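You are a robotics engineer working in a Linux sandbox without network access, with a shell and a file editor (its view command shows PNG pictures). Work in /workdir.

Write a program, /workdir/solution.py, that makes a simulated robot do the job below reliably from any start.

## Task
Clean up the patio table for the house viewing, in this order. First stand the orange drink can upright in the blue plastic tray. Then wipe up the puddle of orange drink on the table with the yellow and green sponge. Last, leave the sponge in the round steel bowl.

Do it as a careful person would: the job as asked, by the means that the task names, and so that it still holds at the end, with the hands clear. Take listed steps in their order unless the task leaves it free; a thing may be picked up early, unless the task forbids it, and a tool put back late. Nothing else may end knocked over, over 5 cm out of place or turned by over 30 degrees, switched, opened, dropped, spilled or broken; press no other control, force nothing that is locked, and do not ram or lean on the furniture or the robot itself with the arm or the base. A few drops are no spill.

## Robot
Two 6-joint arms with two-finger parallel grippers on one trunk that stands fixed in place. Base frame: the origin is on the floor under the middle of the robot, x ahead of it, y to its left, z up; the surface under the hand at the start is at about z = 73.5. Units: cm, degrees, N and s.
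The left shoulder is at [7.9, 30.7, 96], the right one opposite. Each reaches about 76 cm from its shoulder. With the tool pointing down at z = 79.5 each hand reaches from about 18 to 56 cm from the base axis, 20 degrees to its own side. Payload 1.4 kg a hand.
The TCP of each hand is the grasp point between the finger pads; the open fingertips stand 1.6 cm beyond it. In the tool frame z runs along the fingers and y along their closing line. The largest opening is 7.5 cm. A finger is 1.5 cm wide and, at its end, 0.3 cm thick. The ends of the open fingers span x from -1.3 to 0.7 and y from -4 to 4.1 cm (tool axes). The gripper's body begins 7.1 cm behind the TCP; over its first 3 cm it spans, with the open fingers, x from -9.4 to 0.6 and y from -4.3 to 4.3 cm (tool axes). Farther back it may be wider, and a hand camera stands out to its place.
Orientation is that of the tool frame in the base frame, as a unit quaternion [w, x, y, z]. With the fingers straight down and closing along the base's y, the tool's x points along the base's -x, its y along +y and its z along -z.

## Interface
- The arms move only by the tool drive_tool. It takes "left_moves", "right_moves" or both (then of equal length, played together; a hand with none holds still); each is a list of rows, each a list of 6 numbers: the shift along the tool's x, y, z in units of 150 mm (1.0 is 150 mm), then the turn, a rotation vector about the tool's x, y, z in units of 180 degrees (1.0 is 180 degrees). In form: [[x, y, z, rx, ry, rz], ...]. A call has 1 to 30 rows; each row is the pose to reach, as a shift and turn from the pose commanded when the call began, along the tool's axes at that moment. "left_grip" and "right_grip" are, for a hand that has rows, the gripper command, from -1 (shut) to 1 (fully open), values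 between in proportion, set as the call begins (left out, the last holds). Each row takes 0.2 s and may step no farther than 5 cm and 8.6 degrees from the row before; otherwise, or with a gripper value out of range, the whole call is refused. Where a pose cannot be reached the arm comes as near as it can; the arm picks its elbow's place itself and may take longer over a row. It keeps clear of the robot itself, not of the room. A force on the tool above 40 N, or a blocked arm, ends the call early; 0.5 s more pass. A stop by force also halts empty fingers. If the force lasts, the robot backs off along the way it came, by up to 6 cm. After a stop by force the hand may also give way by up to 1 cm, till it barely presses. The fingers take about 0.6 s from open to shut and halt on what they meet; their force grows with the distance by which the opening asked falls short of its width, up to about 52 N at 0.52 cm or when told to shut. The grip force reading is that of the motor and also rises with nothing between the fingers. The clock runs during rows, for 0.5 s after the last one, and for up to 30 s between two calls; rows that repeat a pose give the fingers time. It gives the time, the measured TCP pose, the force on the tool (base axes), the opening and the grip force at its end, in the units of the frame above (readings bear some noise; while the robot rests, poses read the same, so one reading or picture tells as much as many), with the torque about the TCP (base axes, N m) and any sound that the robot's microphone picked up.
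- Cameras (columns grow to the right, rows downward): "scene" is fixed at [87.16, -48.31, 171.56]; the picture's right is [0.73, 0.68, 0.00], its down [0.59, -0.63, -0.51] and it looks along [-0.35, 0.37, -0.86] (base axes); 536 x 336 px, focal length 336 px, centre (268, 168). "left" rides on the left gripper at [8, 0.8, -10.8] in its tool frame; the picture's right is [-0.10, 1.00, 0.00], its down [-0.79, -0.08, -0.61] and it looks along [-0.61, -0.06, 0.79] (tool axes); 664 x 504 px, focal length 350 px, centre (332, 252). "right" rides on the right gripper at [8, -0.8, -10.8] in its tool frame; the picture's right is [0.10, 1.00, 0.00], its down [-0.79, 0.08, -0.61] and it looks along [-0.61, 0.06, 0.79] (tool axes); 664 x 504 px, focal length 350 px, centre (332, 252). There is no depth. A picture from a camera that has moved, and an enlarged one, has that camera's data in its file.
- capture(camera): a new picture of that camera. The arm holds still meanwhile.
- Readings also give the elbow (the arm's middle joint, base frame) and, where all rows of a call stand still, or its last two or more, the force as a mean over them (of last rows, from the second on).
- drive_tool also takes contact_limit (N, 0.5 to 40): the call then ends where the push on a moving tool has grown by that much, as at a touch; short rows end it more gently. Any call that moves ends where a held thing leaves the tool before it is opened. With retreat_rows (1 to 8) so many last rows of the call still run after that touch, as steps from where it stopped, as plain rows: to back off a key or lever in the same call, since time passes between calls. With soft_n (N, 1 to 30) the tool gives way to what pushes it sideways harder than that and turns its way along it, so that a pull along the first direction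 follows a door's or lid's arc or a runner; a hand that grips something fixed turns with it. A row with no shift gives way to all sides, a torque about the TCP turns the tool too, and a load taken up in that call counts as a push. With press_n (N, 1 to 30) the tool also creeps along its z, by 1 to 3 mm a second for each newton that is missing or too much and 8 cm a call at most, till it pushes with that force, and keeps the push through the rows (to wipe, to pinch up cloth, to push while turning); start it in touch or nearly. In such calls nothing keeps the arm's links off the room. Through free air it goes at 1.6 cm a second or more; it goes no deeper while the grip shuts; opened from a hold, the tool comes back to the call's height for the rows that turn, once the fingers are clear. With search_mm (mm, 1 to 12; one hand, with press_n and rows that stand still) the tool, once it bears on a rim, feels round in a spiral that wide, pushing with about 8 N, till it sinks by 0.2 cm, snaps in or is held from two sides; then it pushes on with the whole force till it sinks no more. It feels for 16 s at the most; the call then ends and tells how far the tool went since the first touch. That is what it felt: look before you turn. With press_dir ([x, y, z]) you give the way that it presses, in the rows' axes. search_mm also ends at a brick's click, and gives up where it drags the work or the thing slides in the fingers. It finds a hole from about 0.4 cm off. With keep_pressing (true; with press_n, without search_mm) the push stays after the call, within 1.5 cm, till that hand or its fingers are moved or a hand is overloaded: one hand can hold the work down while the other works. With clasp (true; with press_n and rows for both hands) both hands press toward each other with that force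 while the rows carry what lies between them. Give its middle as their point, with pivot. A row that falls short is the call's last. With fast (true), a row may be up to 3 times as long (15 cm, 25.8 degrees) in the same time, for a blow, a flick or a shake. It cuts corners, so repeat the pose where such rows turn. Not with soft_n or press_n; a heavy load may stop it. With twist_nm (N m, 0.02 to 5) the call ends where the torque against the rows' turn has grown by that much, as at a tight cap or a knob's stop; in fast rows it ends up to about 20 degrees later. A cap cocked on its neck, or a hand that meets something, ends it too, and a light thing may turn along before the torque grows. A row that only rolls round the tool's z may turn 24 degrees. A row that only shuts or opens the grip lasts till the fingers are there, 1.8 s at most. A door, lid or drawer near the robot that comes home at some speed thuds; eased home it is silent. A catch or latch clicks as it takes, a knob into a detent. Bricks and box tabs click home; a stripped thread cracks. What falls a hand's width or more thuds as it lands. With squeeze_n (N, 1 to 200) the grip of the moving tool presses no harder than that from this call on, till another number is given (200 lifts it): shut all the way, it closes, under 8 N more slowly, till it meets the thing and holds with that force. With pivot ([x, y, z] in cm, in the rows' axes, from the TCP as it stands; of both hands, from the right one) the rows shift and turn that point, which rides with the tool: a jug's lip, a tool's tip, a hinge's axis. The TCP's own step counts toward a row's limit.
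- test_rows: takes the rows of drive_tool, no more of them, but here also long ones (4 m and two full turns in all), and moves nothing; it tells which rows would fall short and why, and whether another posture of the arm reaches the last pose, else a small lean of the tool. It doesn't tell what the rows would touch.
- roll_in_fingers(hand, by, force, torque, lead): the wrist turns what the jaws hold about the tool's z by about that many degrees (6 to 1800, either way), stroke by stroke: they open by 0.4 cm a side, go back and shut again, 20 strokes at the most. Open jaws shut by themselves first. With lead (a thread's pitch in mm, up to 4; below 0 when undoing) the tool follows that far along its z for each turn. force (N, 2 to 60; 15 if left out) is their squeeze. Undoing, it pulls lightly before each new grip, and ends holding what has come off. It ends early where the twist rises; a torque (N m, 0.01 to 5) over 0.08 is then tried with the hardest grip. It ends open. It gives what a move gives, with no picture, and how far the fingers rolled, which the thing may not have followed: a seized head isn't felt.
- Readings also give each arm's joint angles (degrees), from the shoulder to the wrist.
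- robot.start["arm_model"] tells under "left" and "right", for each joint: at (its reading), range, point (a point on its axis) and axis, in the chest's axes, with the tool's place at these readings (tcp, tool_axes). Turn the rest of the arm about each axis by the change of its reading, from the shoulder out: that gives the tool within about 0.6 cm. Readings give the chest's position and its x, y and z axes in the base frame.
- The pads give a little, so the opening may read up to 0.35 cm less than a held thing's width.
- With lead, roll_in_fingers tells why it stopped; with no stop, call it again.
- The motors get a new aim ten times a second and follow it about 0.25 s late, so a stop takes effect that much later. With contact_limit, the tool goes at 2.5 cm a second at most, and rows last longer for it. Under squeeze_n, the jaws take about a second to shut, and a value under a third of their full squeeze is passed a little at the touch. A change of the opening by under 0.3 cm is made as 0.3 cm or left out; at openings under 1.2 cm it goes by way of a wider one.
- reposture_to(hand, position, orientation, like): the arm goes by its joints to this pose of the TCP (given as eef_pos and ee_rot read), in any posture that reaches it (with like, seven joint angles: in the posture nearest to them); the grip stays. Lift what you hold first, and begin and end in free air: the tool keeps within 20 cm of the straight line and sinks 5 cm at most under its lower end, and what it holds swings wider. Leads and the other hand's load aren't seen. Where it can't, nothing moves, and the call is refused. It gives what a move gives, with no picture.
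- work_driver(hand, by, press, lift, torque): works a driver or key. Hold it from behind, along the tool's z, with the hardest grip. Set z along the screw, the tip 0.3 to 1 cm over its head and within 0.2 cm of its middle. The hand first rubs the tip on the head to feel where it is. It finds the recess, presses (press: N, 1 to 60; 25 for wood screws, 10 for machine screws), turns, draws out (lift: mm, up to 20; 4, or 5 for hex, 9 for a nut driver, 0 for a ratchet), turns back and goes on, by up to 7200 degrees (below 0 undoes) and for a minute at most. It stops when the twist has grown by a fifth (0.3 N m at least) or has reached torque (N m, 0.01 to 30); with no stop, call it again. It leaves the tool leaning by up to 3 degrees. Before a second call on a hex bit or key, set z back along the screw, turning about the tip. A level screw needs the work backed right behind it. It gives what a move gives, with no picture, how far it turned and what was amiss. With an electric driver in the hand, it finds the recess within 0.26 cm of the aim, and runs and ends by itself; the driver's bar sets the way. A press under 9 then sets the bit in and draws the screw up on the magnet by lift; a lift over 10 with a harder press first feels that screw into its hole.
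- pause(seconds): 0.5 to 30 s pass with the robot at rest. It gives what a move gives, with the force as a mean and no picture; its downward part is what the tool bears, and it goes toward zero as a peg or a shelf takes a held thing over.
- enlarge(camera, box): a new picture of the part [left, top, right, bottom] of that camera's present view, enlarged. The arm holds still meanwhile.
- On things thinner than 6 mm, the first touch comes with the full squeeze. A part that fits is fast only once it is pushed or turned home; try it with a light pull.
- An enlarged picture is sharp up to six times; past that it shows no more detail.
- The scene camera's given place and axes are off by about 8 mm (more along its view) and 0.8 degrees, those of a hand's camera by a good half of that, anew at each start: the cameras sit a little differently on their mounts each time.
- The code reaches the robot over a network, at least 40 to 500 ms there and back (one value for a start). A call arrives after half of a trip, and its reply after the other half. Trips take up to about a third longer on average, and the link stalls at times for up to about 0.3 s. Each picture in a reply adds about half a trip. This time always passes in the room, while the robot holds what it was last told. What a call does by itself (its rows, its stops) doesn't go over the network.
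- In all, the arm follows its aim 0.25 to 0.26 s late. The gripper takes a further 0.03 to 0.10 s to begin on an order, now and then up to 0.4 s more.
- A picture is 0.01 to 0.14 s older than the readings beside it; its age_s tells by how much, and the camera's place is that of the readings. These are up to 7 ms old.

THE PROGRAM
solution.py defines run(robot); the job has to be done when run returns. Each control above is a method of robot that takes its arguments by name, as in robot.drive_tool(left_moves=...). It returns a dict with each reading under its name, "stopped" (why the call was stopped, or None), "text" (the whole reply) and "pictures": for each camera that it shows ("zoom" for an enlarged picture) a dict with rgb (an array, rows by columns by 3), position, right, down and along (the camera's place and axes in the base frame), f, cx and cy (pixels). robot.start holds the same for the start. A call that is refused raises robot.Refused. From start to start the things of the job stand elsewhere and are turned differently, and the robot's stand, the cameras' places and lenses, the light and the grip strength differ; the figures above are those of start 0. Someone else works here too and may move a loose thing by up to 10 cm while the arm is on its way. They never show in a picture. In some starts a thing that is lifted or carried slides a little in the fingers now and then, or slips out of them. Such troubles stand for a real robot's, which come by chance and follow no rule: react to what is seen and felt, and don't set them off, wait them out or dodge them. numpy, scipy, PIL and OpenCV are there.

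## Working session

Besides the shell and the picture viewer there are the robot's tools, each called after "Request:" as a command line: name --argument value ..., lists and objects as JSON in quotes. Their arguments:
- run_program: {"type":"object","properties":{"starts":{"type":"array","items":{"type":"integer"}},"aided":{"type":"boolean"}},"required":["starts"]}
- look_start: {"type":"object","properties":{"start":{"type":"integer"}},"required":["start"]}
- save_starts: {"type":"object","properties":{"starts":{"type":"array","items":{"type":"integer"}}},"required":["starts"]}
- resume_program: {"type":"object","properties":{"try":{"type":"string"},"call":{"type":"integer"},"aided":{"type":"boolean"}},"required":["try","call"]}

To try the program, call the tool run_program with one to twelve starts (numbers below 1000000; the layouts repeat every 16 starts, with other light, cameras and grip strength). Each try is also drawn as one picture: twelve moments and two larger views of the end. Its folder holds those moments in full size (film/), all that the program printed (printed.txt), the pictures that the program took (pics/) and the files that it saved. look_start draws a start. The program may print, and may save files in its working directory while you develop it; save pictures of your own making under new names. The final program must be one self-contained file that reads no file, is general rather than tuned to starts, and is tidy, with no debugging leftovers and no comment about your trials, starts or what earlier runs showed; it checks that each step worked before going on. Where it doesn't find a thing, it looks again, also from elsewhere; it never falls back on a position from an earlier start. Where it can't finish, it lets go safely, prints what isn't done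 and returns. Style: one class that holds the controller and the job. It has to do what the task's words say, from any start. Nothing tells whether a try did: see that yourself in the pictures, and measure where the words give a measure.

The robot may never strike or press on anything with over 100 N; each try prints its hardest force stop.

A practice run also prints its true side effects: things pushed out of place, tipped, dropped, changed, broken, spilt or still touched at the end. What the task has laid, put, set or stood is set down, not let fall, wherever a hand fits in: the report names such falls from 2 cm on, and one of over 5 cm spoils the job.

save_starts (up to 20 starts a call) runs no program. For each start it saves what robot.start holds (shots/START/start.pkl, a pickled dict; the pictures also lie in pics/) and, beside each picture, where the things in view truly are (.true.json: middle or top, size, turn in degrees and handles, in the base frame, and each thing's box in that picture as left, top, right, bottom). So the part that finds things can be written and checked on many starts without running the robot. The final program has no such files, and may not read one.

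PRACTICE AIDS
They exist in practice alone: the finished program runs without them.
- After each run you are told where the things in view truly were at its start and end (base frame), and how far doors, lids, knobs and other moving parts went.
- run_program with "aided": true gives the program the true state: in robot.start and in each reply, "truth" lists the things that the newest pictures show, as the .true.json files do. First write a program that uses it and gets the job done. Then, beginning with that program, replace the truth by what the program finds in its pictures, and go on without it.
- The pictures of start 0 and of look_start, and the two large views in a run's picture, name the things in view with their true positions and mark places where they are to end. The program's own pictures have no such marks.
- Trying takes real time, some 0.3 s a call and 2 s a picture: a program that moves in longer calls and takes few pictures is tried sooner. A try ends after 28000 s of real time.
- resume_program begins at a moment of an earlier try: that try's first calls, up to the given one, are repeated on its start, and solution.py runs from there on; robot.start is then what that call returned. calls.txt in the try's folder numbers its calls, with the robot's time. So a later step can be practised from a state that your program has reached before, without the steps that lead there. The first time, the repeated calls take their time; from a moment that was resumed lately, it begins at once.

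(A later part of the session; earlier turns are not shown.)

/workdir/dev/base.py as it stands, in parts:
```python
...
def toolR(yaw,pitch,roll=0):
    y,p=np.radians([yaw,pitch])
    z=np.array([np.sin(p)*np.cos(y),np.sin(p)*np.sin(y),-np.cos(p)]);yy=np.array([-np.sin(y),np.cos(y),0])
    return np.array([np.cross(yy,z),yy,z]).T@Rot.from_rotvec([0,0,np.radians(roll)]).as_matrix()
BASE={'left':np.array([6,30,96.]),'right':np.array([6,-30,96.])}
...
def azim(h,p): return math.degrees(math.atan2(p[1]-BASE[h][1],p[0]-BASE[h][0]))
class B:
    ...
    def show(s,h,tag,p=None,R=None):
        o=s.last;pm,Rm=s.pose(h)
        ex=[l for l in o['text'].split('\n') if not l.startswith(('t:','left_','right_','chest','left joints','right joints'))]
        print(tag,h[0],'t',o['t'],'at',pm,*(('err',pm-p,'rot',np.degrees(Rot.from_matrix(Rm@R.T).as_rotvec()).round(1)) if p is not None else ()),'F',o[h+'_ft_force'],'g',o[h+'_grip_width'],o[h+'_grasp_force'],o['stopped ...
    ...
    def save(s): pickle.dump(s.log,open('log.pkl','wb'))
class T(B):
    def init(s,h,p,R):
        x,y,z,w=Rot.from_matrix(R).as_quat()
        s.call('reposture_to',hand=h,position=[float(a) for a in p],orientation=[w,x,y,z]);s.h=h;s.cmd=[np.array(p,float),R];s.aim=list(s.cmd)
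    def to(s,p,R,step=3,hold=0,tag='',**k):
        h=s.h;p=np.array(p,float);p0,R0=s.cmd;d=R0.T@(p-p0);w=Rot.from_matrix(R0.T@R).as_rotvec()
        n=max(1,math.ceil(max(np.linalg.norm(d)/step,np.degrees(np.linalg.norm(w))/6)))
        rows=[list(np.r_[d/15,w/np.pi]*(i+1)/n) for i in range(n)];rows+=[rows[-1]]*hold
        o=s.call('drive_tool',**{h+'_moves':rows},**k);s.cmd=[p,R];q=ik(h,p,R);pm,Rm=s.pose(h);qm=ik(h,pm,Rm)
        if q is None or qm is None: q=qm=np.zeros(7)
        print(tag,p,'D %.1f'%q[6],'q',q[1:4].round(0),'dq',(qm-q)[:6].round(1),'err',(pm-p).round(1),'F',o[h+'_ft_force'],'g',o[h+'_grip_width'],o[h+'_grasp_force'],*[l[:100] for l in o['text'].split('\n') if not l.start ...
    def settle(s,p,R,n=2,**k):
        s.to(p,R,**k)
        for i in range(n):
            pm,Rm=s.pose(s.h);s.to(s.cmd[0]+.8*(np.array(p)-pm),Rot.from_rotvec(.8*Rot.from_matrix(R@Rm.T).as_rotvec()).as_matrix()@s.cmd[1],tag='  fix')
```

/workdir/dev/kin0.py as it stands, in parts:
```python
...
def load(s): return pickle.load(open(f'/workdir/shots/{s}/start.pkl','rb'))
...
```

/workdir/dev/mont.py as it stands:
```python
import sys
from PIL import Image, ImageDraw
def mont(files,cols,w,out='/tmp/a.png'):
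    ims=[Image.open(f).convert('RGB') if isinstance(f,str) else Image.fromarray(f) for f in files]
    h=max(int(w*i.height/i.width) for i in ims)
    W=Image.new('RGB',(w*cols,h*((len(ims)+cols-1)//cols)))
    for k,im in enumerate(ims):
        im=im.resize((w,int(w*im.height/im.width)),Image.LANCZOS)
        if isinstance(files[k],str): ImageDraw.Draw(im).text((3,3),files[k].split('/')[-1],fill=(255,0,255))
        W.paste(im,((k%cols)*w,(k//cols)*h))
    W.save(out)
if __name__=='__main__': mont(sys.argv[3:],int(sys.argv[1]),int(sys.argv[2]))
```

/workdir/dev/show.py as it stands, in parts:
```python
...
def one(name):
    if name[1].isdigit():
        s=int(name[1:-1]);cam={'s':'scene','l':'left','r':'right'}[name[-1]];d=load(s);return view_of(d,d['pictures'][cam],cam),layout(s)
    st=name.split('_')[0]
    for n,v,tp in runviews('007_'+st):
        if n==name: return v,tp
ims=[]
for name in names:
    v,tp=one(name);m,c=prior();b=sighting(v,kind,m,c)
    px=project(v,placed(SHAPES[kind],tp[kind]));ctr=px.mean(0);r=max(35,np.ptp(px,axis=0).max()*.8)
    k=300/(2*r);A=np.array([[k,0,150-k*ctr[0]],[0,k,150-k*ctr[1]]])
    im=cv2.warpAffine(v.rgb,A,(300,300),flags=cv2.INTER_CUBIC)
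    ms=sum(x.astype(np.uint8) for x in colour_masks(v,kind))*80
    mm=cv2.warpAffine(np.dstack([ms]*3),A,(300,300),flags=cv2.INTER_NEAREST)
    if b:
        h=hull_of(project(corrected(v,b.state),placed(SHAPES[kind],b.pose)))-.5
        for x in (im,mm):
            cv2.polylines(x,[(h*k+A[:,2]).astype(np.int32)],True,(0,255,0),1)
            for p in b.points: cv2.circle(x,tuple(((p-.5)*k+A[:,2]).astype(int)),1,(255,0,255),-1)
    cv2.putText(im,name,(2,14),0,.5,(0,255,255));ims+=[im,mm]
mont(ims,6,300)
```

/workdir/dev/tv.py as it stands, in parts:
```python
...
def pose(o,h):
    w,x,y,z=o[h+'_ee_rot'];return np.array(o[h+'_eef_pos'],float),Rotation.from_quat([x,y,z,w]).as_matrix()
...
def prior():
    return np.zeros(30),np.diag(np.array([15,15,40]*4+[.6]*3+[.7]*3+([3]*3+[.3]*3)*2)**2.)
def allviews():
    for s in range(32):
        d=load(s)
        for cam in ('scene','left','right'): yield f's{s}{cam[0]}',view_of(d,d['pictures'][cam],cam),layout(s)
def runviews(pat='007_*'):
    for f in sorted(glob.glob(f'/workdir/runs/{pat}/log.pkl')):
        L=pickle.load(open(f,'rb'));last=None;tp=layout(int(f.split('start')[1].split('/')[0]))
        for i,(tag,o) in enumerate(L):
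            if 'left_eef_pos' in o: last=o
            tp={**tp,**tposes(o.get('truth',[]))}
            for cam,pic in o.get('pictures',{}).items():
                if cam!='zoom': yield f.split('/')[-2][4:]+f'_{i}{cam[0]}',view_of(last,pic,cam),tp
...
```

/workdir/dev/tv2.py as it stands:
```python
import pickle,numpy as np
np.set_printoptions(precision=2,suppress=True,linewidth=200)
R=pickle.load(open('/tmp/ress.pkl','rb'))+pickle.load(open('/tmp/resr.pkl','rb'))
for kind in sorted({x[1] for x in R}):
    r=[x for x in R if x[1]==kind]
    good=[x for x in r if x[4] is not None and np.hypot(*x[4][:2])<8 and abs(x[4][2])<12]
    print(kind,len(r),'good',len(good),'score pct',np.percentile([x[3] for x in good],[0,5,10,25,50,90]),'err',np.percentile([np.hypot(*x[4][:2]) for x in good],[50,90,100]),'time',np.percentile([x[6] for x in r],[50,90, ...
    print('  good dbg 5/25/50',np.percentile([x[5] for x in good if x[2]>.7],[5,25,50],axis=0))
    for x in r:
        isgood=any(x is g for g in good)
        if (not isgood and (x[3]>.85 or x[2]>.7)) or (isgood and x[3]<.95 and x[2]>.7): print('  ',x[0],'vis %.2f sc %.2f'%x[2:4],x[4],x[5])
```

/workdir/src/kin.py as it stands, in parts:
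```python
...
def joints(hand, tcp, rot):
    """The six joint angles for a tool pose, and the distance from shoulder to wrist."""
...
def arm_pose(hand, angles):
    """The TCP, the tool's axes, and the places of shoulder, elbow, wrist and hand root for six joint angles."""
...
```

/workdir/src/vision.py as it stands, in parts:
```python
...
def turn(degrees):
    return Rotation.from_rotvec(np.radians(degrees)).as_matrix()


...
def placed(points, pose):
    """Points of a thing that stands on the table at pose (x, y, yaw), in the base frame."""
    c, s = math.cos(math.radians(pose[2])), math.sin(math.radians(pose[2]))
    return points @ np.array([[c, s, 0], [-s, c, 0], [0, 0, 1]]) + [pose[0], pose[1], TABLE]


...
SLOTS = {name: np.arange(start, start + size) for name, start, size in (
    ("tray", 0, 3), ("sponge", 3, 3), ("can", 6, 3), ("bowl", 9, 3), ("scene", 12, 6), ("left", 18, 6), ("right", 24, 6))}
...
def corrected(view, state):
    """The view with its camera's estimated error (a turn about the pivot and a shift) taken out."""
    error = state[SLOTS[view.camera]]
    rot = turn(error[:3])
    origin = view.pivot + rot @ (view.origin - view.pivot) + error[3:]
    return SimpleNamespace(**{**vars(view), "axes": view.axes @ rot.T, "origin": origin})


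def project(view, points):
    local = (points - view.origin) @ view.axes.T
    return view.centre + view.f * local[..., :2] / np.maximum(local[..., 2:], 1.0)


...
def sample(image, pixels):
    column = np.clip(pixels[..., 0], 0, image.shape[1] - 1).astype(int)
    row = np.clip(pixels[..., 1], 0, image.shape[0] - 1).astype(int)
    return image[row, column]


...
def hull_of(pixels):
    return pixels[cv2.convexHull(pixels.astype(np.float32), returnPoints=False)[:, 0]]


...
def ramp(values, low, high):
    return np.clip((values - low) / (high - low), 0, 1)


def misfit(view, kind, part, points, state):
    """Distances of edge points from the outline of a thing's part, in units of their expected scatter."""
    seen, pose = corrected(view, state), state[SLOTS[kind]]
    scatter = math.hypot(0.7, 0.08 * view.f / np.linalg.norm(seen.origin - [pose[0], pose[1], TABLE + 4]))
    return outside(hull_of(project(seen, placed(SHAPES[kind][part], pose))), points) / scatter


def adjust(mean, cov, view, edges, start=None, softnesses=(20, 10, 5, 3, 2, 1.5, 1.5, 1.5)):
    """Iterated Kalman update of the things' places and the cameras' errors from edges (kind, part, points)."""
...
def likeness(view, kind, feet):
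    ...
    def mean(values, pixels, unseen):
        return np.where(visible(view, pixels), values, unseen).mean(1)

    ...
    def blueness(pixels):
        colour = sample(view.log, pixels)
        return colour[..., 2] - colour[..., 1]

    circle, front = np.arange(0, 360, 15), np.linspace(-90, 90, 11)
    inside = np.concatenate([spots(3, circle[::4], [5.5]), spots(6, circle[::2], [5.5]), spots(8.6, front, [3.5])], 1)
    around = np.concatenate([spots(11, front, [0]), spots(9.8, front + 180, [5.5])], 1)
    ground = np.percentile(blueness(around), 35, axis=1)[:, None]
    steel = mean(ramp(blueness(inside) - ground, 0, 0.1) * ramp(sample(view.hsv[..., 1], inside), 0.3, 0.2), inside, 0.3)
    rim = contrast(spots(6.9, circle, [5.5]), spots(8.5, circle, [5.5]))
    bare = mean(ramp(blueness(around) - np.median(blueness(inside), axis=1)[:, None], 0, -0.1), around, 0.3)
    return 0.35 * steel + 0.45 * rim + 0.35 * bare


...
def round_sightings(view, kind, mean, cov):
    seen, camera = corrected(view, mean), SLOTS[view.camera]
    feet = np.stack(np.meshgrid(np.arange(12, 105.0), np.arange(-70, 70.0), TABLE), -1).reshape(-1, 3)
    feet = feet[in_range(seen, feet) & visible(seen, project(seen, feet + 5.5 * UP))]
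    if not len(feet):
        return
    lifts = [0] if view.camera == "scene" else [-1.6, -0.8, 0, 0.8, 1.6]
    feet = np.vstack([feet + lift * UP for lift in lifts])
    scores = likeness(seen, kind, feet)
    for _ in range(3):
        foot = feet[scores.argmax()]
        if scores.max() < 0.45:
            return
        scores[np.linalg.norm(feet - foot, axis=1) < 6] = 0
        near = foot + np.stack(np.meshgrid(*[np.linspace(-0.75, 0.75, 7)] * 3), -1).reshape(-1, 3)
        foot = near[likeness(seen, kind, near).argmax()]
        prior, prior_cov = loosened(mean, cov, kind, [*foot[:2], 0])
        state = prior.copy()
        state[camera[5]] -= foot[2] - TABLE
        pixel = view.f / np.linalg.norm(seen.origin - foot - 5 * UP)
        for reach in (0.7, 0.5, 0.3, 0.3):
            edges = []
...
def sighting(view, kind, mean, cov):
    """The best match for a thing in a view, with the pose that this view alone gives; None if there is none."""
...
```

```bash
cd /workdir; python - <<'E'
s=open('dev/show.py').read()
a=s.index('ims=[]')
s=s[:a]+'''ims=[]
for name in names:
    k_=kind
    if ':' in name: k_,name=name.split(':')
    v,tp=one(name);m,c=prior();b=sighting(v,k_,m,c)
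    px=project(corrected(v,b.state),placed(SHAPES[k_][0],b.pose)) if b else project(v,placed(SHAPES[k_][0],tp[k_]));ctr=px.mean(0);r=max(30,np.ptp(px,axis=0).max()*.7)
    k=380/(2*r);A=np.array([[k,0,190-k*ctr[0]],[0,k,190-k*ctr[1]]])
    im=cv2.warpAffine(v.rgb,A,(380,380),flags=cv2.INTER_CUBIC)
    if b:
        for sh in SHAPES[k_]:
            h=hull_of(project(corrected(v,b.state),placed(sh,b.pose)))-.5
            cv2.polylines(im,[(h*k+A[:,2]).astype(np.int32)],True,(0,255,0),1)
        for e in b.edges:
            for p in e[2]: cv2.circle(im,tuple(((p-.5)*k+A[:,2]).astype(int)),1,(255,0,255),-1)
    cv2.putText(im,name,(2,14),0,.5,(0,255,255));ims+=[im]
mont(ims,5,380)
'''
open('dev/show.py','w').write(s)
E
python dev/show.py bowl s4s s12s s5s s10r s16r s18r start2_5l start1_26r start10_9l start4_28r can:start2_5l can:start2_9l can:start22_13l can:start1_13l can:start13_9l
```

```text
(no output)
```

View /tmp/a.png

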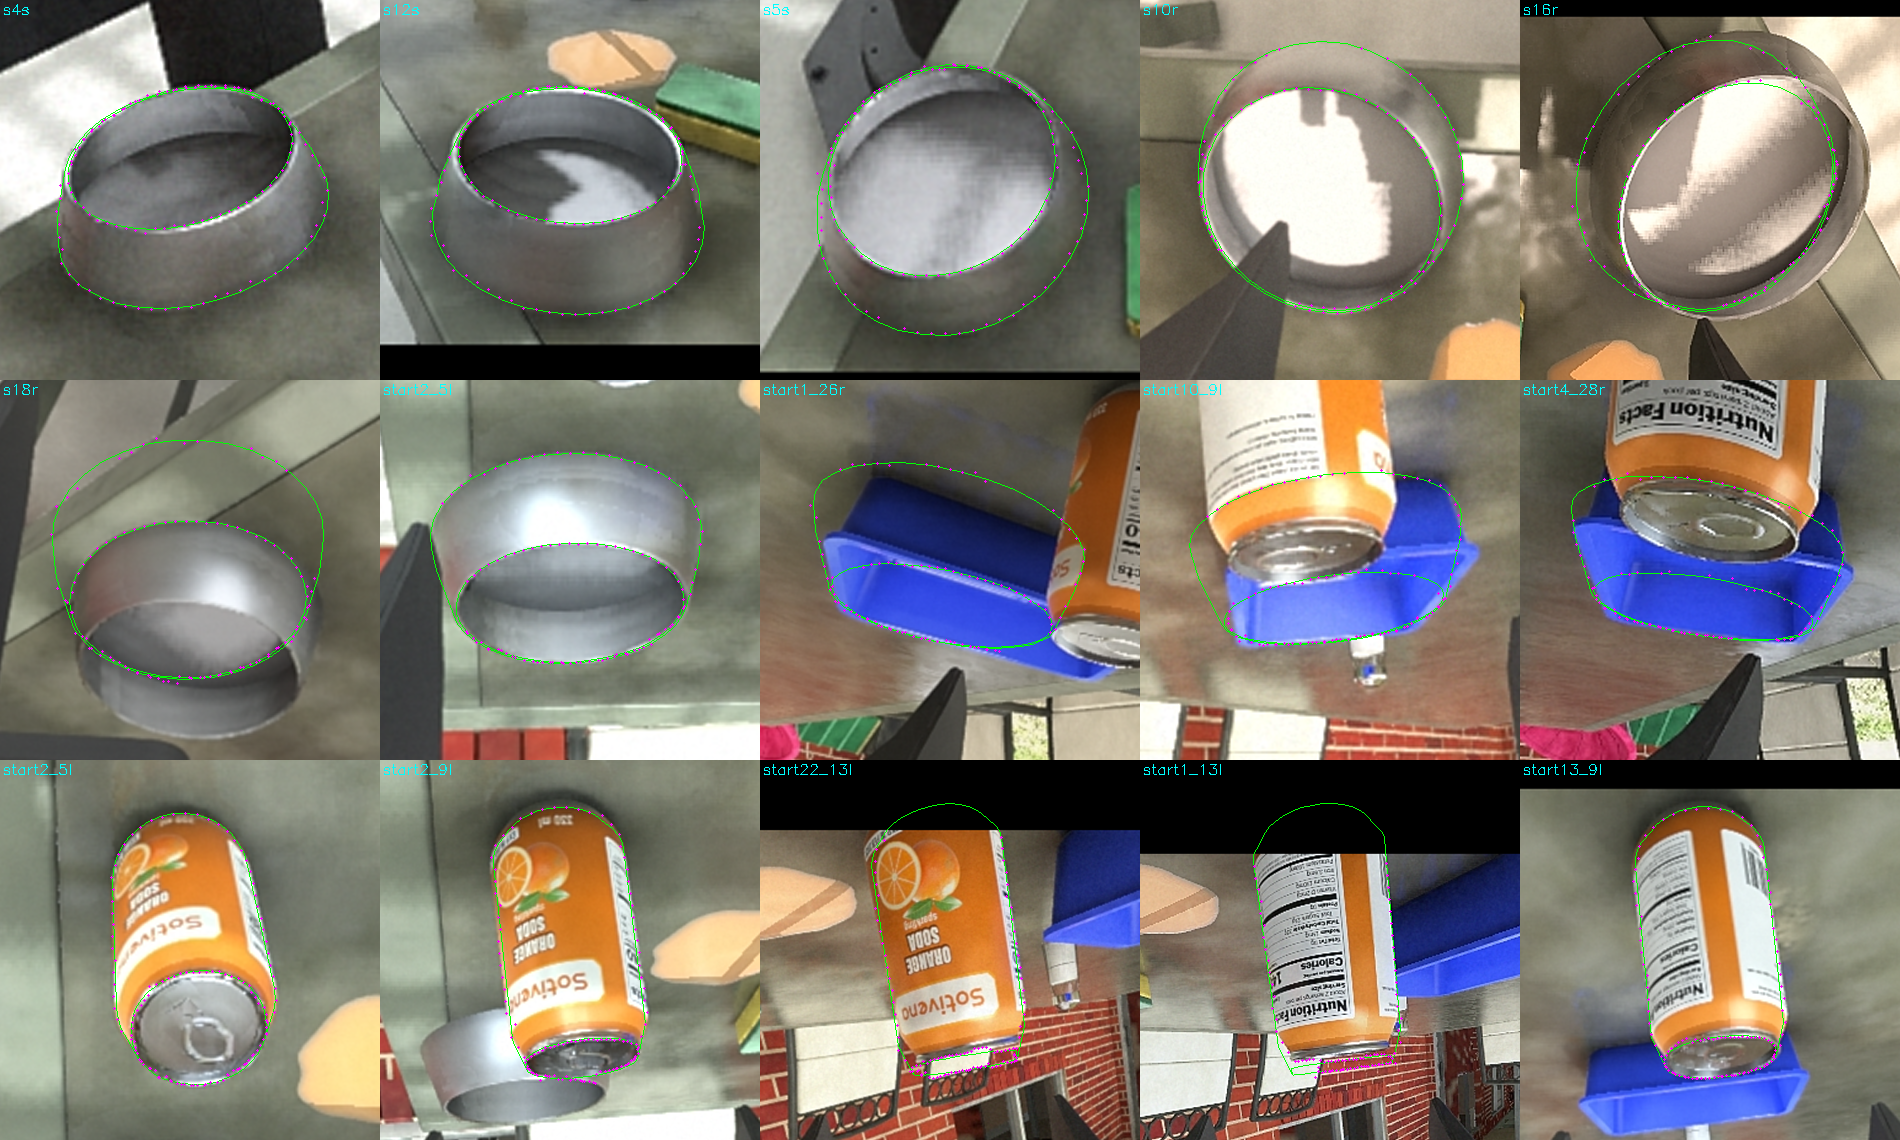

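```bash
cd /workdir; python - <<'E'
s=open('/workdir/src/vision.py').read()
s=s.replace('''    steel = mean(ramp(blueness(inside) - ground, 0, 0.1) * ramp(sample(view.hsv[..., 1], inside), 0.3, 0.2), inside, 0.3)
''','''    steel = mean(ramp(blueness(inside) - ground, 0, 0.1), inside, 0.3)
    coloured = mean(ramp(sample(view.hsv[..., 1], inside), 0.28, 0.4), inside, 0.05)
''').replace("0.45 * rim + 0.35 * bare","0.45 * rim + 0.35 * bare - coloured")
s=s.replace("for _ in range(3):\n        foot","for _ in range(5):\n        foot").replace("axis=1) < 6] = 0","axis=1) < 3] = 0").replace("scores.max() < 0.45:","scores.max() < floor:").replace("    for _ in range(5):\n        foot","    floor = max(0.45, scores.max() - 0.2)\n    for _ in range(5):\n        foot")
open('/workdir/src/vision.py','w').write(s)
E
cat > dev/delta.py <<'E'
import sys;sys.path[:0]=['/workdir/src','/workdir/dev']
from tv import *
for name,v,tp in runviews(sys.argv[1]):
    if v.camera=='scene': continue
    m,c=prior();edges=[]
    for k in ('tray','sponge','can','bowl'):
        b=sighting(v,k,m,c)
        if b and b.score>1.0 and np.hypot(*(b.pose-tp[k])[:2])<9 and b.shown>.5: edges+=b.edges
    if len({e[0] for e in edges})<2: continue
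    for k in tp: m[SLOTS[k]]=tp[k];c[SLOTS[k],SLOTS[k]]=np.array([.05,.05,.5])**2
    sl=SLOTS[v.camera];c[sl,sl]=np.array([6,6,6,1,1,1])**2
    st,cv=adjust(m,c,v,edges,softnesses=(50,30,20,10,5,3,2,1.5,1.5,1.5))
    ag=(abs(np.concatenate([misfit(v,*e,st) for e in edges]))<1.5).mean()
    q=joints(v.camera,v.pivot,v.R)[0];A=turn([0,0,q[0]])
    print(name.ljust(12),''.join(sorted({e[0][0] for e in edges})).ljust(4),'q',q.round(0)[:4],'ag %.2f'%ag,'rot arm',(A.T@st[sl][:3]).round(1),'tool',(v.R.T@st[sl][:3]).round(1),'shift',(A.T@st[sl][3:]).round(1),'sd',np.sqrt(np.diag(cv)[sl]).round(1)[[0,3]],'off',v.off.round(1))
E
python dev/delta.py '007_*'
```

```text
start1_0r    bs   q [12.  7. 94. 78.] ag 0.80 rot arm [-0.7  1.   7.4] tool [ 0.9  0.9 -7.4] shift [ 0.  -0.3  0. ] sd [0.7 0.1] off [-0.1  0.1  0.5]
start1_5l    cst  q [-26.  42.  43.  76.] ag 0.73 rot arm [-0.7 -4.4 -1.6] tool [ 1.3 -4.4  1.3] shift [ 0.1 -0.8  0.2] sd [0.2 0.1] off [ 0.2  0.  -0.6]
start1_9l    cst  q [-26.   6. 120.   9.] ag 0.63 rot arm [ 0.2 -4.5 -2.3] tool [ 1.6 -4.5  1.8] shift [-0.  -0.6  1. ] sd [0.1 0.1] off [ 0.2 -0.  -0.6]
start1_22r   cs   q [-1. 45. 61. 51.] ag 0.70 rot arm [-1.7 -0.9  8.3] tool [-2.5  0.5 -8.2] shift [ 1.   0.5 -1.2] sd [0.3 0.2] off [-0.   0.1  0.5]
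start1_26r   ct   q [ 36.  19. 105.  11.] ag 0.76 rot arm [-6.3  1.6  6. ] tool [ 0.2  1.7 -8.7] shift [-0.5 -0.7 -0.7] sd [0.3 0.1] off [-0.   0.1  0.5]
start10_0r   bcs  q [11.  6. 95. 78.] ag 0.60 rot arm [ 0.8  3.6 -3.2] tool [-0.1  3.7  3.3] shift [-0.7 -0.8 -0.6] sd [0.2 0.1] off [-0.5  0.6  0.1]
start10_5l   ct   q [-29.  26.  67.  66.] ag 0.80 rot arm [ 1.2  0.1 -1.5] tool [-0.6  0.1  1.8] shift [-0.4 -0.   0.5] sd [0.4 0.1] off [-0.7 -0.3  1.5]
start10_18r  bcs  q [-2. 21. 74. 83.] ag 0.58 rot arm [ 1.8  4.3 -3.5] tool [-1.7  4.3  3.6] shift [-0.7 -0.5 -0.2] sd [0.2 0.1] off [-0.5  0.6  0.1]
start10_22r  ct   q [40. 51. 29. 77.] ag 0.10 rot arm [ 11.9 -13.3  -1.8] tool [-10.5 -13.3   5.7] shift [-1.4 -6.7 -9.1] sd [1.3 0.5] off [-0.6  0.5  0.2]
start13_0r   bcs  q [15. 12. 89. 79.] ag 0.79 rot arm [-1.2  3.2  1. ] tool [ 2.   2.8 -1. ] shift [ 0.2 -0.3 -0.1] sd [0.2 0.1] off [-0.2  0.2 -0.7]
start13_5l   cst  q [-20.  12.  87.  62.] ag 0.77 rot arm [ 2.  -0.9 -2.8] tool [-0.9 -0.9  3.3] shift [ 0.  -0.1  0.3] sd [0.2 0.1] off [-0.4 -0.4  0.7]
start13_26r  cst  q [-0. 36. 77. 44.] ag 0.71 rot arm [-0.3  2.4  1.6] tool [-2.   1.9 -0.6] shift [ 0.4  0.2 -1.4] sd [0.2 0.1] off [-0.4  0.1 -0.7]
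start13_30r  ct   q [ 47.  20. 104.  10.] ag 0.91 rot arm [-1.1  3.2  1.4] tool [-0.2  3.2 -1.8] shift [-1.7 -1.8 -0.7] sd [0.3 0.1] off [-0.3  0.  -0.5]
start2_0l    cs   q [-13.   9.  92.  79.] ag 0.93 rot arm [ 2.9 -0.3 -2.5] tool [-2.7 -1.   2.5] shift [ 0.  -0.1  0.1] sd [0.6 0.1] off [ 0.7 -0.  -0.2]
start2_5l    bcs  q [-30.   4.  96.  60.] ag 0.90 rot arm [ 3.2  0.1 -2. ] tool [-2.3  0.1  3. ] shift [-0.  -0.   0.2] sd [0.2 0.1] off [ 0.7 -0.1 -0.2]
start2_9l    bcs  q [-29. -27. 148.  14.] ag 0.63 rot arm [ 4.1 -0.3 -0.5] tool [-2.5 -0.3  3.2] shift [ 0.1 -0.  -0.2] sd [0.2 0.1] off [ 0.9 -0.1 -0.8]
start2_17l   st   q [ 7. 37. 54. 64.] ag 0.79 rot arm [ 2.5  1.3 -1.5] tool [-1.7  1.3  2.4] shift [ 0.7 -0.4  0.3] sd [0.3 0.3] off [ 0.7 -0.1 -0.3]
start2_21l   st   q [  7.  17. 111.   6.] ag 0.75 rot arm [ 2.2  0.  -0.7] tool [-1.   0.   2.1] shift [ 0.2  0.1 -0. ] sd [0.2 0.1] off [ 0.6 -0.  -0.2]
start2_26r   cst  q [49. 36. 52. 72.] ag 0.90 rot arm [-1.2  3.4 -1.3] tool [1.6 3.4 0.8] shift [-0.4 -1.1 -0.7] sd [0.2 0.1] off [ 0.   0.1 -0.8]
start22_0r   bcs  q [13.  9. 92. 78.] ag 0.62 rot arm [-1.9  0.3  1.9] tool [ 1.9 -0.2 -1.9] shift [ 0.2 -0.7 -0.4] sd [0.2 0.1] off [-0.7  0.5  0.4]
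start22_0l   bc   q [-42.  12.  88.  79.] ag 0.91 rot arm [-2.6 -3.2 -6.3] tool [ 4.  -0.6  6.4] shift [ 0.2 -2.3  0.5] sd [0.2 0.3] off [ 0.3 -0.5 -0.1]
start22_5l   bcst q [-30.  32.  59.  69.] ag 0.71 rot arm [ 0.1 -3.5 -7.8] tool [ 2.6 -3.5  7.3] shift [ 0.  -0.8  0.4] sd [0.1 0.1] off [ 0.4 -0.4 -0.1]
start22_9l   bcst q [-30.   1. 126.   8.] ag 0.63 rot arm [ 3.8 -4.7 -7.5] tool [ 2.5 -4.7  8. ] shift [-0.6 -0.8  0.7] sd [0.1 0.1] off [ 0.4 -0.4 -0. ]
start22_26r  bcs  q [ 7. 19. 77. 84.] ag 0.63 rot arm [-2.  -0.   1.7] tool [ 2.  -0.  -1.7] shift [ 0.1 -0.4 -0.1] sd [0.2 0.2] off [-0.7  0.5  0.4]
start22_34r  cs   q [-4. 23. 96. 38.] ag 0.73 rot arm [-0.9 -0.6  1.9] tool [ 0.   0.2 -2.2] shift [ 0.6  0.3 -1.2] sd [0.3 0.2] off [-0.7  0.5  0.4]
start22_38r  ct   q [ 37.  10. 116.   8.] ag 0.72 rot arm [-2.4  0.5 -1.2] tool [ 2.5  0.5 -0.8] shift [-0.9  0.  -0.1] sd [0.3 0.1] off [-0.7  0.6  0.5]
start4_0r    bcs  q [24.  4. 90. 85.] ag 0.67 rot arm [-1.1 -3.  -3. ] tool [-0.3 -3.2  2.9] shift [-0.2  0.1 -0.4] sd [0.2 0.1] off [-0.3 -0.   0.3]
start4_5l    ct   q [-29.  31.  61.  69.] ag 0.93 rot arm [-4.5  4.6  3.2] tool [ 3.2  4.6 -4.6] shift [-0.9  0.8 -0.5] sd [0.4 0.1] off [-0.  -0.8  0.5]
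start4_22r   bcs  q [ 7. 13. 86. 82.] ag 0.61 rot arm [-1.5 -2.4 -3.7] tool [ 1.5 -2.4  3.7] shift [-0.   0.6  0.1] sd [0.3 0.1] off [-0.2 -0.   0.3]
start4_25r   st   q [-4. 58. 37. 62.] ag 0.97 rot arm [ 2.  -1.1 -2.6] tool [ 0.6 -2.1  2.6] shift [ 0.3  0.4 -0.5] sd [0.2 0.3] off [-0.2 -0.   0.4]
start4_28r   ct   q [ 38.  11. 115.   9.] ag 0.92 rot arm [ 0.8 -1.6 -2.5] tool [ 1.2 -1.6  2.3] shift [-0.2  0.5  0.4] sd [0.4 0.1] off [-0.2 -0.1  0.4]
start7_0l    bc   q [  3. -11. 112.  79.] ag 0.88 rot arm [0.5 0.2 2.6] tool [-0.4  0.3 -2.6] shift [ 0.  -0.4  0.5] sd [0.3 0.2] off [ 0.2 -0.5  0.1]
start7_5l    bcst q [  3. -16. 114.  62.] ag 0.69 rot arm [-0.7 -0.2  1.9] tool [-0.  -0.2 -2. ] shift [ 0.  -0.2 -0. ] sd [0.1 0.1] off [ 0.2 -0.5  0.2]
start7_9l    bcst q [  3. -40. 140.  44.] ag 0.59 rot arm [-1.4 -0.8  1.8] tool [ 0.1 -0.8 -2.3] shift [-0.2 -0.3 -0.3] sd [0.1 0.1] off [ 0.3 -0.5  0.2]
start7_13l   bcst q [  4. -40. 140.  44.] ag 0.58 rot arm [-1.5 -0.7  1.7] tool [ 0.2 -0.7 -2.2] shift [-0.1 -0.2 -0.2] sd [0.1 0.1] off [ 0.3 -0.5  0.2]
start7_17l   st   q [26. 32. 63. 60.] ag 0.73 rot arm [-2.   1.2  1.5] tool [ 1.2  1.1 -2.2] shift [ 0.5 -0.1  0.1] sd [0.3 0.2] off [ 0.3 -0.6  0.2]
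```

```bash
cd /workdir; cat > dev/lens.py <<'E'
import sys;sys.path[:0]=['/workdir/src','/workdir/dev']
from tv import *
from scipy.optimize import least_squares
import itertools
data=[]
for name,v,tp in itertools.chain(runviews('007_*'),allviews()):
    m,c=prior();edges=[]
    for k in ('tray','sponge','can','bowl'):
        b=sighting(v,k,m,c)
        if b and b.score>1.08 and np.hypot(*(b.pose-tp[k])[:2])<9 and b.shown>.5: edges+=b.edges
    v.rgb=v.hsv=v.log=v.hidden=None
    data.append((name,v,tp,edges))
pickle.dump(data,open('/tmp/edges.pkl','wb'))
E
python dev/lens.py; cat > dev/lens2.py <<'E'
import sys;sys.path[:0]=['/workdir/src','/workdir/dev']
from tv import *
from scipy.optimize import least_squares
import collections
data=pickle.load(open('/tmp/edges.pkl','rb'));bias=collections.defaultdict(list);n=0
for name,v,tp,edges in data:
    if len({e[0] for e in edges})<3 or (v.camera=='scene' and name[1]=='t'): continue
    m,c=prior()
    for k in tp: m[SLOTS[k]]=tp[k];c[SLOTS[k],SLOTS[k]]=np.array([.05,.05,.5])**2
    sl=SLOTS[v.camera];c[sl,sl]=np.array([6,6,6,1,1,1])**2
    st,cv=adjust(m,c,v,edges,softnesses=(50,30,20,10,5,3,2,1.5,1.5,1.5))
    def res(x,split=False):
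        s=st.copy();s[sl]=x[:6];out=[]
        for k,part,p in edges:
            u=(p-v.centre-x[8:10])/v.f;u=u*(1+x[6])*(1+x[7]*(u**2).sum(1,keepdims=True));out.append(misfit(v,k,part,v.centre+u*v.f,s))
        return out if split else np.concatenate(out)
    line=name.ljust(12)+'f%.0f '%v.f
    for free in ([],[6],[7],[6,7]):
        idx=list(range(6))+free
        def g(y):
            x=np.zeros(10);x[idx]=y;return res(x)
        r=least_squares(g,np.r_[st[sl],np.zeros(len(free))],loss='cauchy',x_scale=[1]*6+[.01]*len(free))
        line+=' | %.3f'%(r.cost/len(r.fun))+''.join(' %6.3f'%a for a in r.x[6:])
    x=np.zeros(10);x[idx]=r.x
    for (k,part,p),e in zip(edges,res(x,True)): bias[v.camera=='scene',k,part].append(np.median(e))
    if v.camera!='scene' or name[1:-1] in '0 1 3 4 5 7 9 10 11 13'.split(): print(line)
for k,b in sorted(bias.items()): print(k,np.mean(b).round(2),np.std(b).round(2),len(b))
E
python dev/lens2.py
```

```text
start1_5l   f350  | 0.377 | 0.296 -0.044 | 0.336 -0.050 | 0.286 -0.040 -0.037
start1_9l   f350  | 0.468 | 0.464 -0.028 | 0.418 -0.034 | 0.414 -0.049 -0.051
start10_0r  f350  | 0.506 | 0.491  0.051 | 0.332  0.060 | 0.331  0.007  0.060
start13_0r  f350  | 0.316 | 0.293 -0.028 | 0.311  0.009 | 0.293 -0.027  0.004
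start13_5l  f350  | 0.372 | 0.245 -0.044 | 0.352 -0.056 | 0.235 -0.044 -0.026
start13_26r f350  | 0.492 | 0.479  0.013 | 0.346  0.073 | 0.346  0.002  0.072
start2_5l   f350  | 0.209 | 0.205 -0.008 | 0.201 -0.027 | 0.190 -0.015 -0.040
start2_9l   f350  | 0.515 | 0.455 -0.063 | 0.513 -0.024 | 0.434 -0.063 -0.110
start2_26r  f350  | 0.231 | 0.175 -0.029 | 0.194 -0.092 | 0.170 -0.024 -0.041
start22_0r  f350  | 0.510 | 0.510  0.008 | 0.501  0.026 | 0.500 -0.015  0.035
start22_5l  f350  | 0.399 | 0.362 -0.055 | 0.394 -0.008 | 0.341 -0.087 -0.020
start22_9l  f350  | 0.467 | 0.431 -0.129 | 0.456 -0.029 | 0.398 -0.204 -0.060
start22_26r f350  | 0.508 | 0.477 -0.053 | 0.418  0.063 | 0.403 -0.031  0.058
start7_5l   f350  | 0.415 | 0.365 -0.033 | 0.399 -0.013 | 0.364 -0.035  0.002
start7_9l   f350  | 0.509 | 0.434 -0.043 | 0.492 -0.012 | 0.420 -0.044 -0.010
start7_13l  f350  | 0.551 | 0.460 -0.053 | 0.524 -0.022 | 0.420 -0.065 -0.022
s0s         f336  | 0.290 | 0.290  0.001 | 0.284 -0.047 | 0.000 -0.999 -1.089
s1s         f316  | 0.162 | 0.158 -0.028 | 0.161 -0.020 | 0.158 -0.027 -0.010
s3s         f424  | 0.236 | 0.183 -0.207 | 0.236 -0.016 | 0.182 -0.216  0.031
s4s         f457  | 0.272 | 0.268  0.022 | 0.272  0.012 | 0.265  0.026  0.024
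s5s         f416  | 0.282 | 0.272  0.061 | 0.271 -0.053 | 0.270  0.033 -0.034
s7s         f462  | 0.326 | 0.326 -0.003 | 0.309 -0.316 | 0.288 -0.121 -0.770
s8r         f350  | 0.605 | 0.553  0.071 | 0.481  0.061 | 0.479  0.022  0.047
s9s         f330  | 0.222 | 0.221 -0.012 | 0.216 -0.089 | 0.209 -0.041 -0.147
s9r         f350  | 0.398 | 0.397  0.007 | 0.394 -0.008 | 0.394  0.001 -0.008
s10s        f443  | 0.281 | 0.272  0.028 | 0.268 -0.086 | 0.265  0.016 -0.072
s10r        f350  | 0.506 | 0.491  0.051 | 0.332  0.060 | 0.331  0.007  0.060
s11s        f335  | 0.223 | 0.221  0.020 | 0.222 -0.030 | 0.218  0.025 -0.043
s13s        f354  | 0.236 | 0.233 -0.018 | 0.230 -0.058 | 0.220 -0.044 -0.092
s13r        f350  | 0.316 | 0.293 -0.028 | 0.311  0.009 | 0.293 -0.027  0.004
s15l        f350  | 0.359 | 0.325 -0.030 | 0.339 -0.022 | 0.324 -0.026 -0.006
s21r        f350  | 0.624 | 0.577 -0.104 | 0.622 -0.010 | 0.561 -0.122  0.025
s22r        f350  | 0.510 | 0.510  0.008 | 0.501  0.026 | 0.500 -0.015  0.035
s23l        f350  | 0.326 | 0.306 -0.038 | 0.325 -0.003 | 0.303 -0.038 -0.006
s23r        f350  | 0.317 | 0.271 -0.035 | 0.302  0.018 | 0.255 -0.059 -0.019
s25r        f350  | 0.399 | 0.397 -0.018 | 0.350  0.035 | 0.338 -0.027  0.038
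s26r        f350  | 0.528 | 0.526  0.031 | 0.480  0.031 | 0.480 -0.001  0.031
s28r        f350  | 0.456 | 0.450 -0.022 | 0.416  0.032 | 0.415 -0.010  0.030
s31l        f350  | 0.265 | 0.260 -0.014 | 0.246 -0.016 | 0.246 -0.002 -0.015
(False, 'bowl', 0) -0.37 0.77 24
(False, 'bowl', 1) 0.37 0.39 24
(False, 'can', 0) -0.61 0.88 29
(False, 'can', 1) -0.61 0.71 29
(False, 'sponge', 0) 0.6 0.57 28
(False, 'tray', 0) 0.19 0.34 14
(True, 'bowl', 0) -0.15 0.28 29
(True, 'bowl', 1) 0.13 0.43 29
(True, 'can', 0) -0.29 0.37 22
(True, 'can', 1) -0.24 0.36 22
(True, 'sponge', 0) 0.38 0.62 28
(True, 'tray', 0) 0.05 0.26 29
```

```bash
cd /workdir
cat > solution.py <<'E'
import numpy as np
from scipy.spatial.transform import Rotation as Rot
def run(robot):
    o=robot.start;w,x,y,z=o['right_ee_rot'];R=Rot.from_quat([x,y,z,w]).as_matrix()
    def show(o): print(o['t'],o['right_eef_pos'],o['right_grip_width'],o['right_grasp_force'],[(t['centre'],t['tilt']) for t in o['truth'] if t['name']=='drink can'],o['stopped'])
    show(o)
    def up(d,n): show(robot.drive_tool(right_moves=[list(np.r_[R.T@[0,0,d*(i+1)/n]/15,0,0,0]) for i in range(n)]))
    up(12.6,5)
    for i in range(3): show(robot.pause(seconds=.5))
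E
cat > /tmp/k.py <<'E'
import sys;sys.path[:0]=['/workdir/src','/workdir/dev']
from tv import *
import re
L=pickle.load(open('/workdir/runs/009_start0/log.pkl','rb'))
lines=[l for l in open('/workdir/runs/009_start0/out.txt') if ' dq ' in l]
obs=[o for t,o in L if t=='drive_tool']
T=[];Q=[]
for l,o in list(zip(lines,obs))[:22]:
    dq=np.array(re.search(r'dq \[(.*?)\]',l).group(1).split(),float)
    p,R=pose(o,'right');q=joints('right',p,R)[0];tau=[]
    for j in range(6):
        q2=q.copy();q2[j]+=.01;p2,R2,_=arm_pose('right',q2)
        tau.append(((p2-p)/100@o['right_ft_force']+Rotation.from_matrix(R2@R.T).as_rotvec()@o['right_wrist_torque'])/np.radians(.01))
    T.append(tau);Q.append(dq);print(dq,np.array(tau))
T,Q=np.array(T),np.array(Q)
for j in range(6): print(j,np.polyfit(np.radians(Q[:,j]),T[:,j],1))
E
python /tmp/k.py
```

```text
[-0.2 -0.5 -0.6  0.6 -0.1 -0.2] [-0.11 -1.31 -1.28 -0.44 -0.09 -0.04]
[ 0.2 -0.5  0.5  0.6 -0.  -0.3] [ 0.32 -0.78  0.89  0.17  0.08  0.03]
[ 0.3 -0.5  0.4  0.6 -0.2 -0.3] [ 0.38 -1.86 -0.48 -0.41  0.08  0.01]
[ 0.2 -0.6  0.1  1.1 -0.2 -0.3] [ 0.48 -1.08 -0.7  -0.34  0.11  0.03]
[ 0.1 -0.8  0.2  0.9 -0.2 -0.2] [ 0.63 -1.83 -0.97 -0.56  0.14 -0.  ]
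[ 0.1 -0.5  0.3  0.7 -0.2 -0.2] [ 0.57 -1.14 -0.14 -0.23  0.14  0.04]
[ 0.1 -0.7  0.4  0.7 -0.1 -0.2] [ 0.66 -1.12  0.63 -0.03  0.18  0.02]
[ 0.1 -0.6  0.3  0.6 -0.1 -0.2] [-0.48 -1.39 -0.37 -0.34 -0.14 -0.08]
[ 0.1 -0.8  0.5  0.6 -0.1 -0.2] [ 0.45 -1.68 -0.07 -0.33  0.12  0.04]
[ 0.1 -0.8  0.5  0.7 -0.2 -0.2] [ 0.36 -1.86  0.43 -0.3   0.1  -0.02]
[ 0.1 -0.7  0.4  0.9 -0.3 -0.2] [ 0.08 -0.56  0.46  0.01 -0.   -0.  ]
[ 0.1 -1.3  0.5  0.9 -0.2 -0.2] [-0.25 -1.6   0.34 -0.11 -0.06 -0.04]
[ 0.1 -1.9  0.5  1.2 -0.1 -0.2] [ 0.25 -1.99  0.46  0.02  0.04 -0.01]
[ 0.   0.9  1.  -1.1  0.1 -0. ] [ 0.65  1.31 -0.12 -0.21  0.17  0.03]
[-0.1 -1.   1.  -0.3  0.  -0.1] [-0.49  0.17  2.12  1.29 -0.12 -0.01]
[-0.  -1.2  1.1  0.4  0.  -0. ] [-0.24  0.22  2.1   1.27 -0.07  0.01]
[-0.1 -1.   1.1  0.2 -0.  -0. ] [ 0.49  0.18  2.18  1.31  0.14 -0.01]
[-0.  -0.8  0.6  0.3 -0.1 -0. ] [-0.7   0.75  1.77  0.99 -0.2  -0.04]
[-0.  -1.   0.9 -0.7 -0.1  0. ] [0.45 0.55 2.41 1.65 0.08 0.02]
[-0.  -1.1  1.1 -0.8  0.   0.1] [ 0.1   0.89  2.22  1.47  0.   -0.  ]
[-0.  -0.9  0.6 -0.3 -0.   0.2] [ 0.04  0.3   1.4   0.98  0.04 -0.  ]
[-0.  -0.9  0.4 -0.2  0.1  0.2] [ 0.35 -0.4   0.2   0.28  0.09  0.03]
0 [68.67  0.12]
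1 [30.4  -0.23]
2 [133.14  -0.63]
3 [-40.35   0.52]
4 [0.1  0.04]
5 [0.85 0.  ]
```

Request:
resume_program --try "009_start0" --call 71 --aided true

```text
start 0: the program ran to its end; ended at 40 s after 4 calls; force stops 0; side effects: cold can is still touched; sponge was laid on the spill, not wiped over it; picture: runs/010_start0/film.png
truly, at the start (base frame, cm): drink can middle [62.2, 8.8, 79.3], turned 50.0 degrees; blue plastic tray middle [80.5, -25.0, 76.2], turned -132.0 degrees; sponge middle [47.9, -29.6, 75.1]; dog bowl middle [35.6, -10.4, 76.2], turned -129.0 degrees
truly, at the end (base frame, cm): drink can middle [61.0, 7.8, 85.5], turned 49.0 degrees; blue plastic tray middle [80.5, -25.0, 76.2], turned -132.0 degrees; sponge middle [47.9, -29.6, 75.1]; dog bowl middle [35.6, -10.4, 76.2], turned -129.0 degrees
35.3 [62.28, 8.92, 82.16] 6.63 31.7 [([62.3, 8.6, 79.3], 0)] None
36.9 [61.18, 8.16, 88.73] 6.6 30.4 [([61.1, 7.8, 85.5], 4)] None
38.1 [61.16, 8.14, 88.72] 6.6 29.8 [([61.0, 7.8, 85.5], 4)] None
39.2 [61.16, 8.14, 88.74] 6.6 30.2 [([61.0, 7.8, 85.5], 4)] None
40.4 [61.17, 8.15, 88.76] 6.6 30.3 [([61.0, 7.8, 85.5], 4)] None
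```

```bash
cd /workdir; cat dev/base.py > solution.py; cat >> solution.py <<'E'
def run(robot):
    import sys;sys.stdout=open('out.txt','w')
    b=T(robot);h='right'
    try:
        b.init(h,[30,-30,98],toolR(0,0));b.to([50,-15,94],toolR(20,50))
        C=np.array(b.truth['drink can']['centre']);C[2]=81.5;a=azim(h,C);R=toolR(a,60);z=R[:,2]
        b.to(C-12*z+[0,0,5],R);b.to(C-7*z,R);b.settle(C,R,step=1.5,n=1)
        b.to(*b.cmd,right_grip=-1,squeeze_n=200);b.to(*b.cmd)
        for dz in (2,4,6,8,10,12,14): b.to(C+[0,0,dz],R,tag='lift')
        for r,p in ((64,60),(52,60),(44,45),(56,45),(72,75)):
            e=np.array([np.cos(.1),np.sin(.1),0])
            b.to(BASE[h]*[1,1,0]+r*e+[0,0,94],toolR(5.7,p),tag='go')
            for zz in (98,93,97): b.to(BASE[h]*[1,1,0]+r*e+[0,0,zz],toolR(5.7,p),tag='load')
        print(b.truth['drink can'])
    finally: b.save();sys.stdout.flush()
E
```

```text
(no output)
```

Request:
run_program --starts '[0]' --aided true

```text
start 0: the program ran to its end; ended at 43 s after 35 calls; force stops 0; side effects: cold can is still touched; sponge was laid on the spill, not wiped over it; picture: runs/011_start0/film.png
truly, at the start (base frame, cm): drink can middle [62.2, 8.8, 79.3], turned 50.0 degrees; blue plastic tray middle [80.5, -25.0, 76.2], turned -132.0 degrees; sponge middle [47.9, -29.6, 75.1]; dog bowl middle [35.6, -10.4, 76.2], turned -129.0 degrees
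truly, at the end (base frame, cm): drink can middle [77.2, -23.1, 87.8], turned 15.0 degrees; blue plastic tray middle [80.5, -25.0, 76.2], turned -132.0 degrees; sponge middle [47.9, -29.6, 75.1]; dog bowl middle [35.6, -10.4, 76.2], turned -129.0 degrees; drink can ring pull middle [75.8, -22.9, 93.3], turned to -0.0 degrees (shut 0.0, open 100.0); salt shaker middle [84.9, -42.4, 77.9], turned 135.0 degrees
truly, parts that move: drink can ring pull turns from 0 (shut) to 100 (open) degrees: -0 at the start, -0 to -0 on the way, -0 at the end
```

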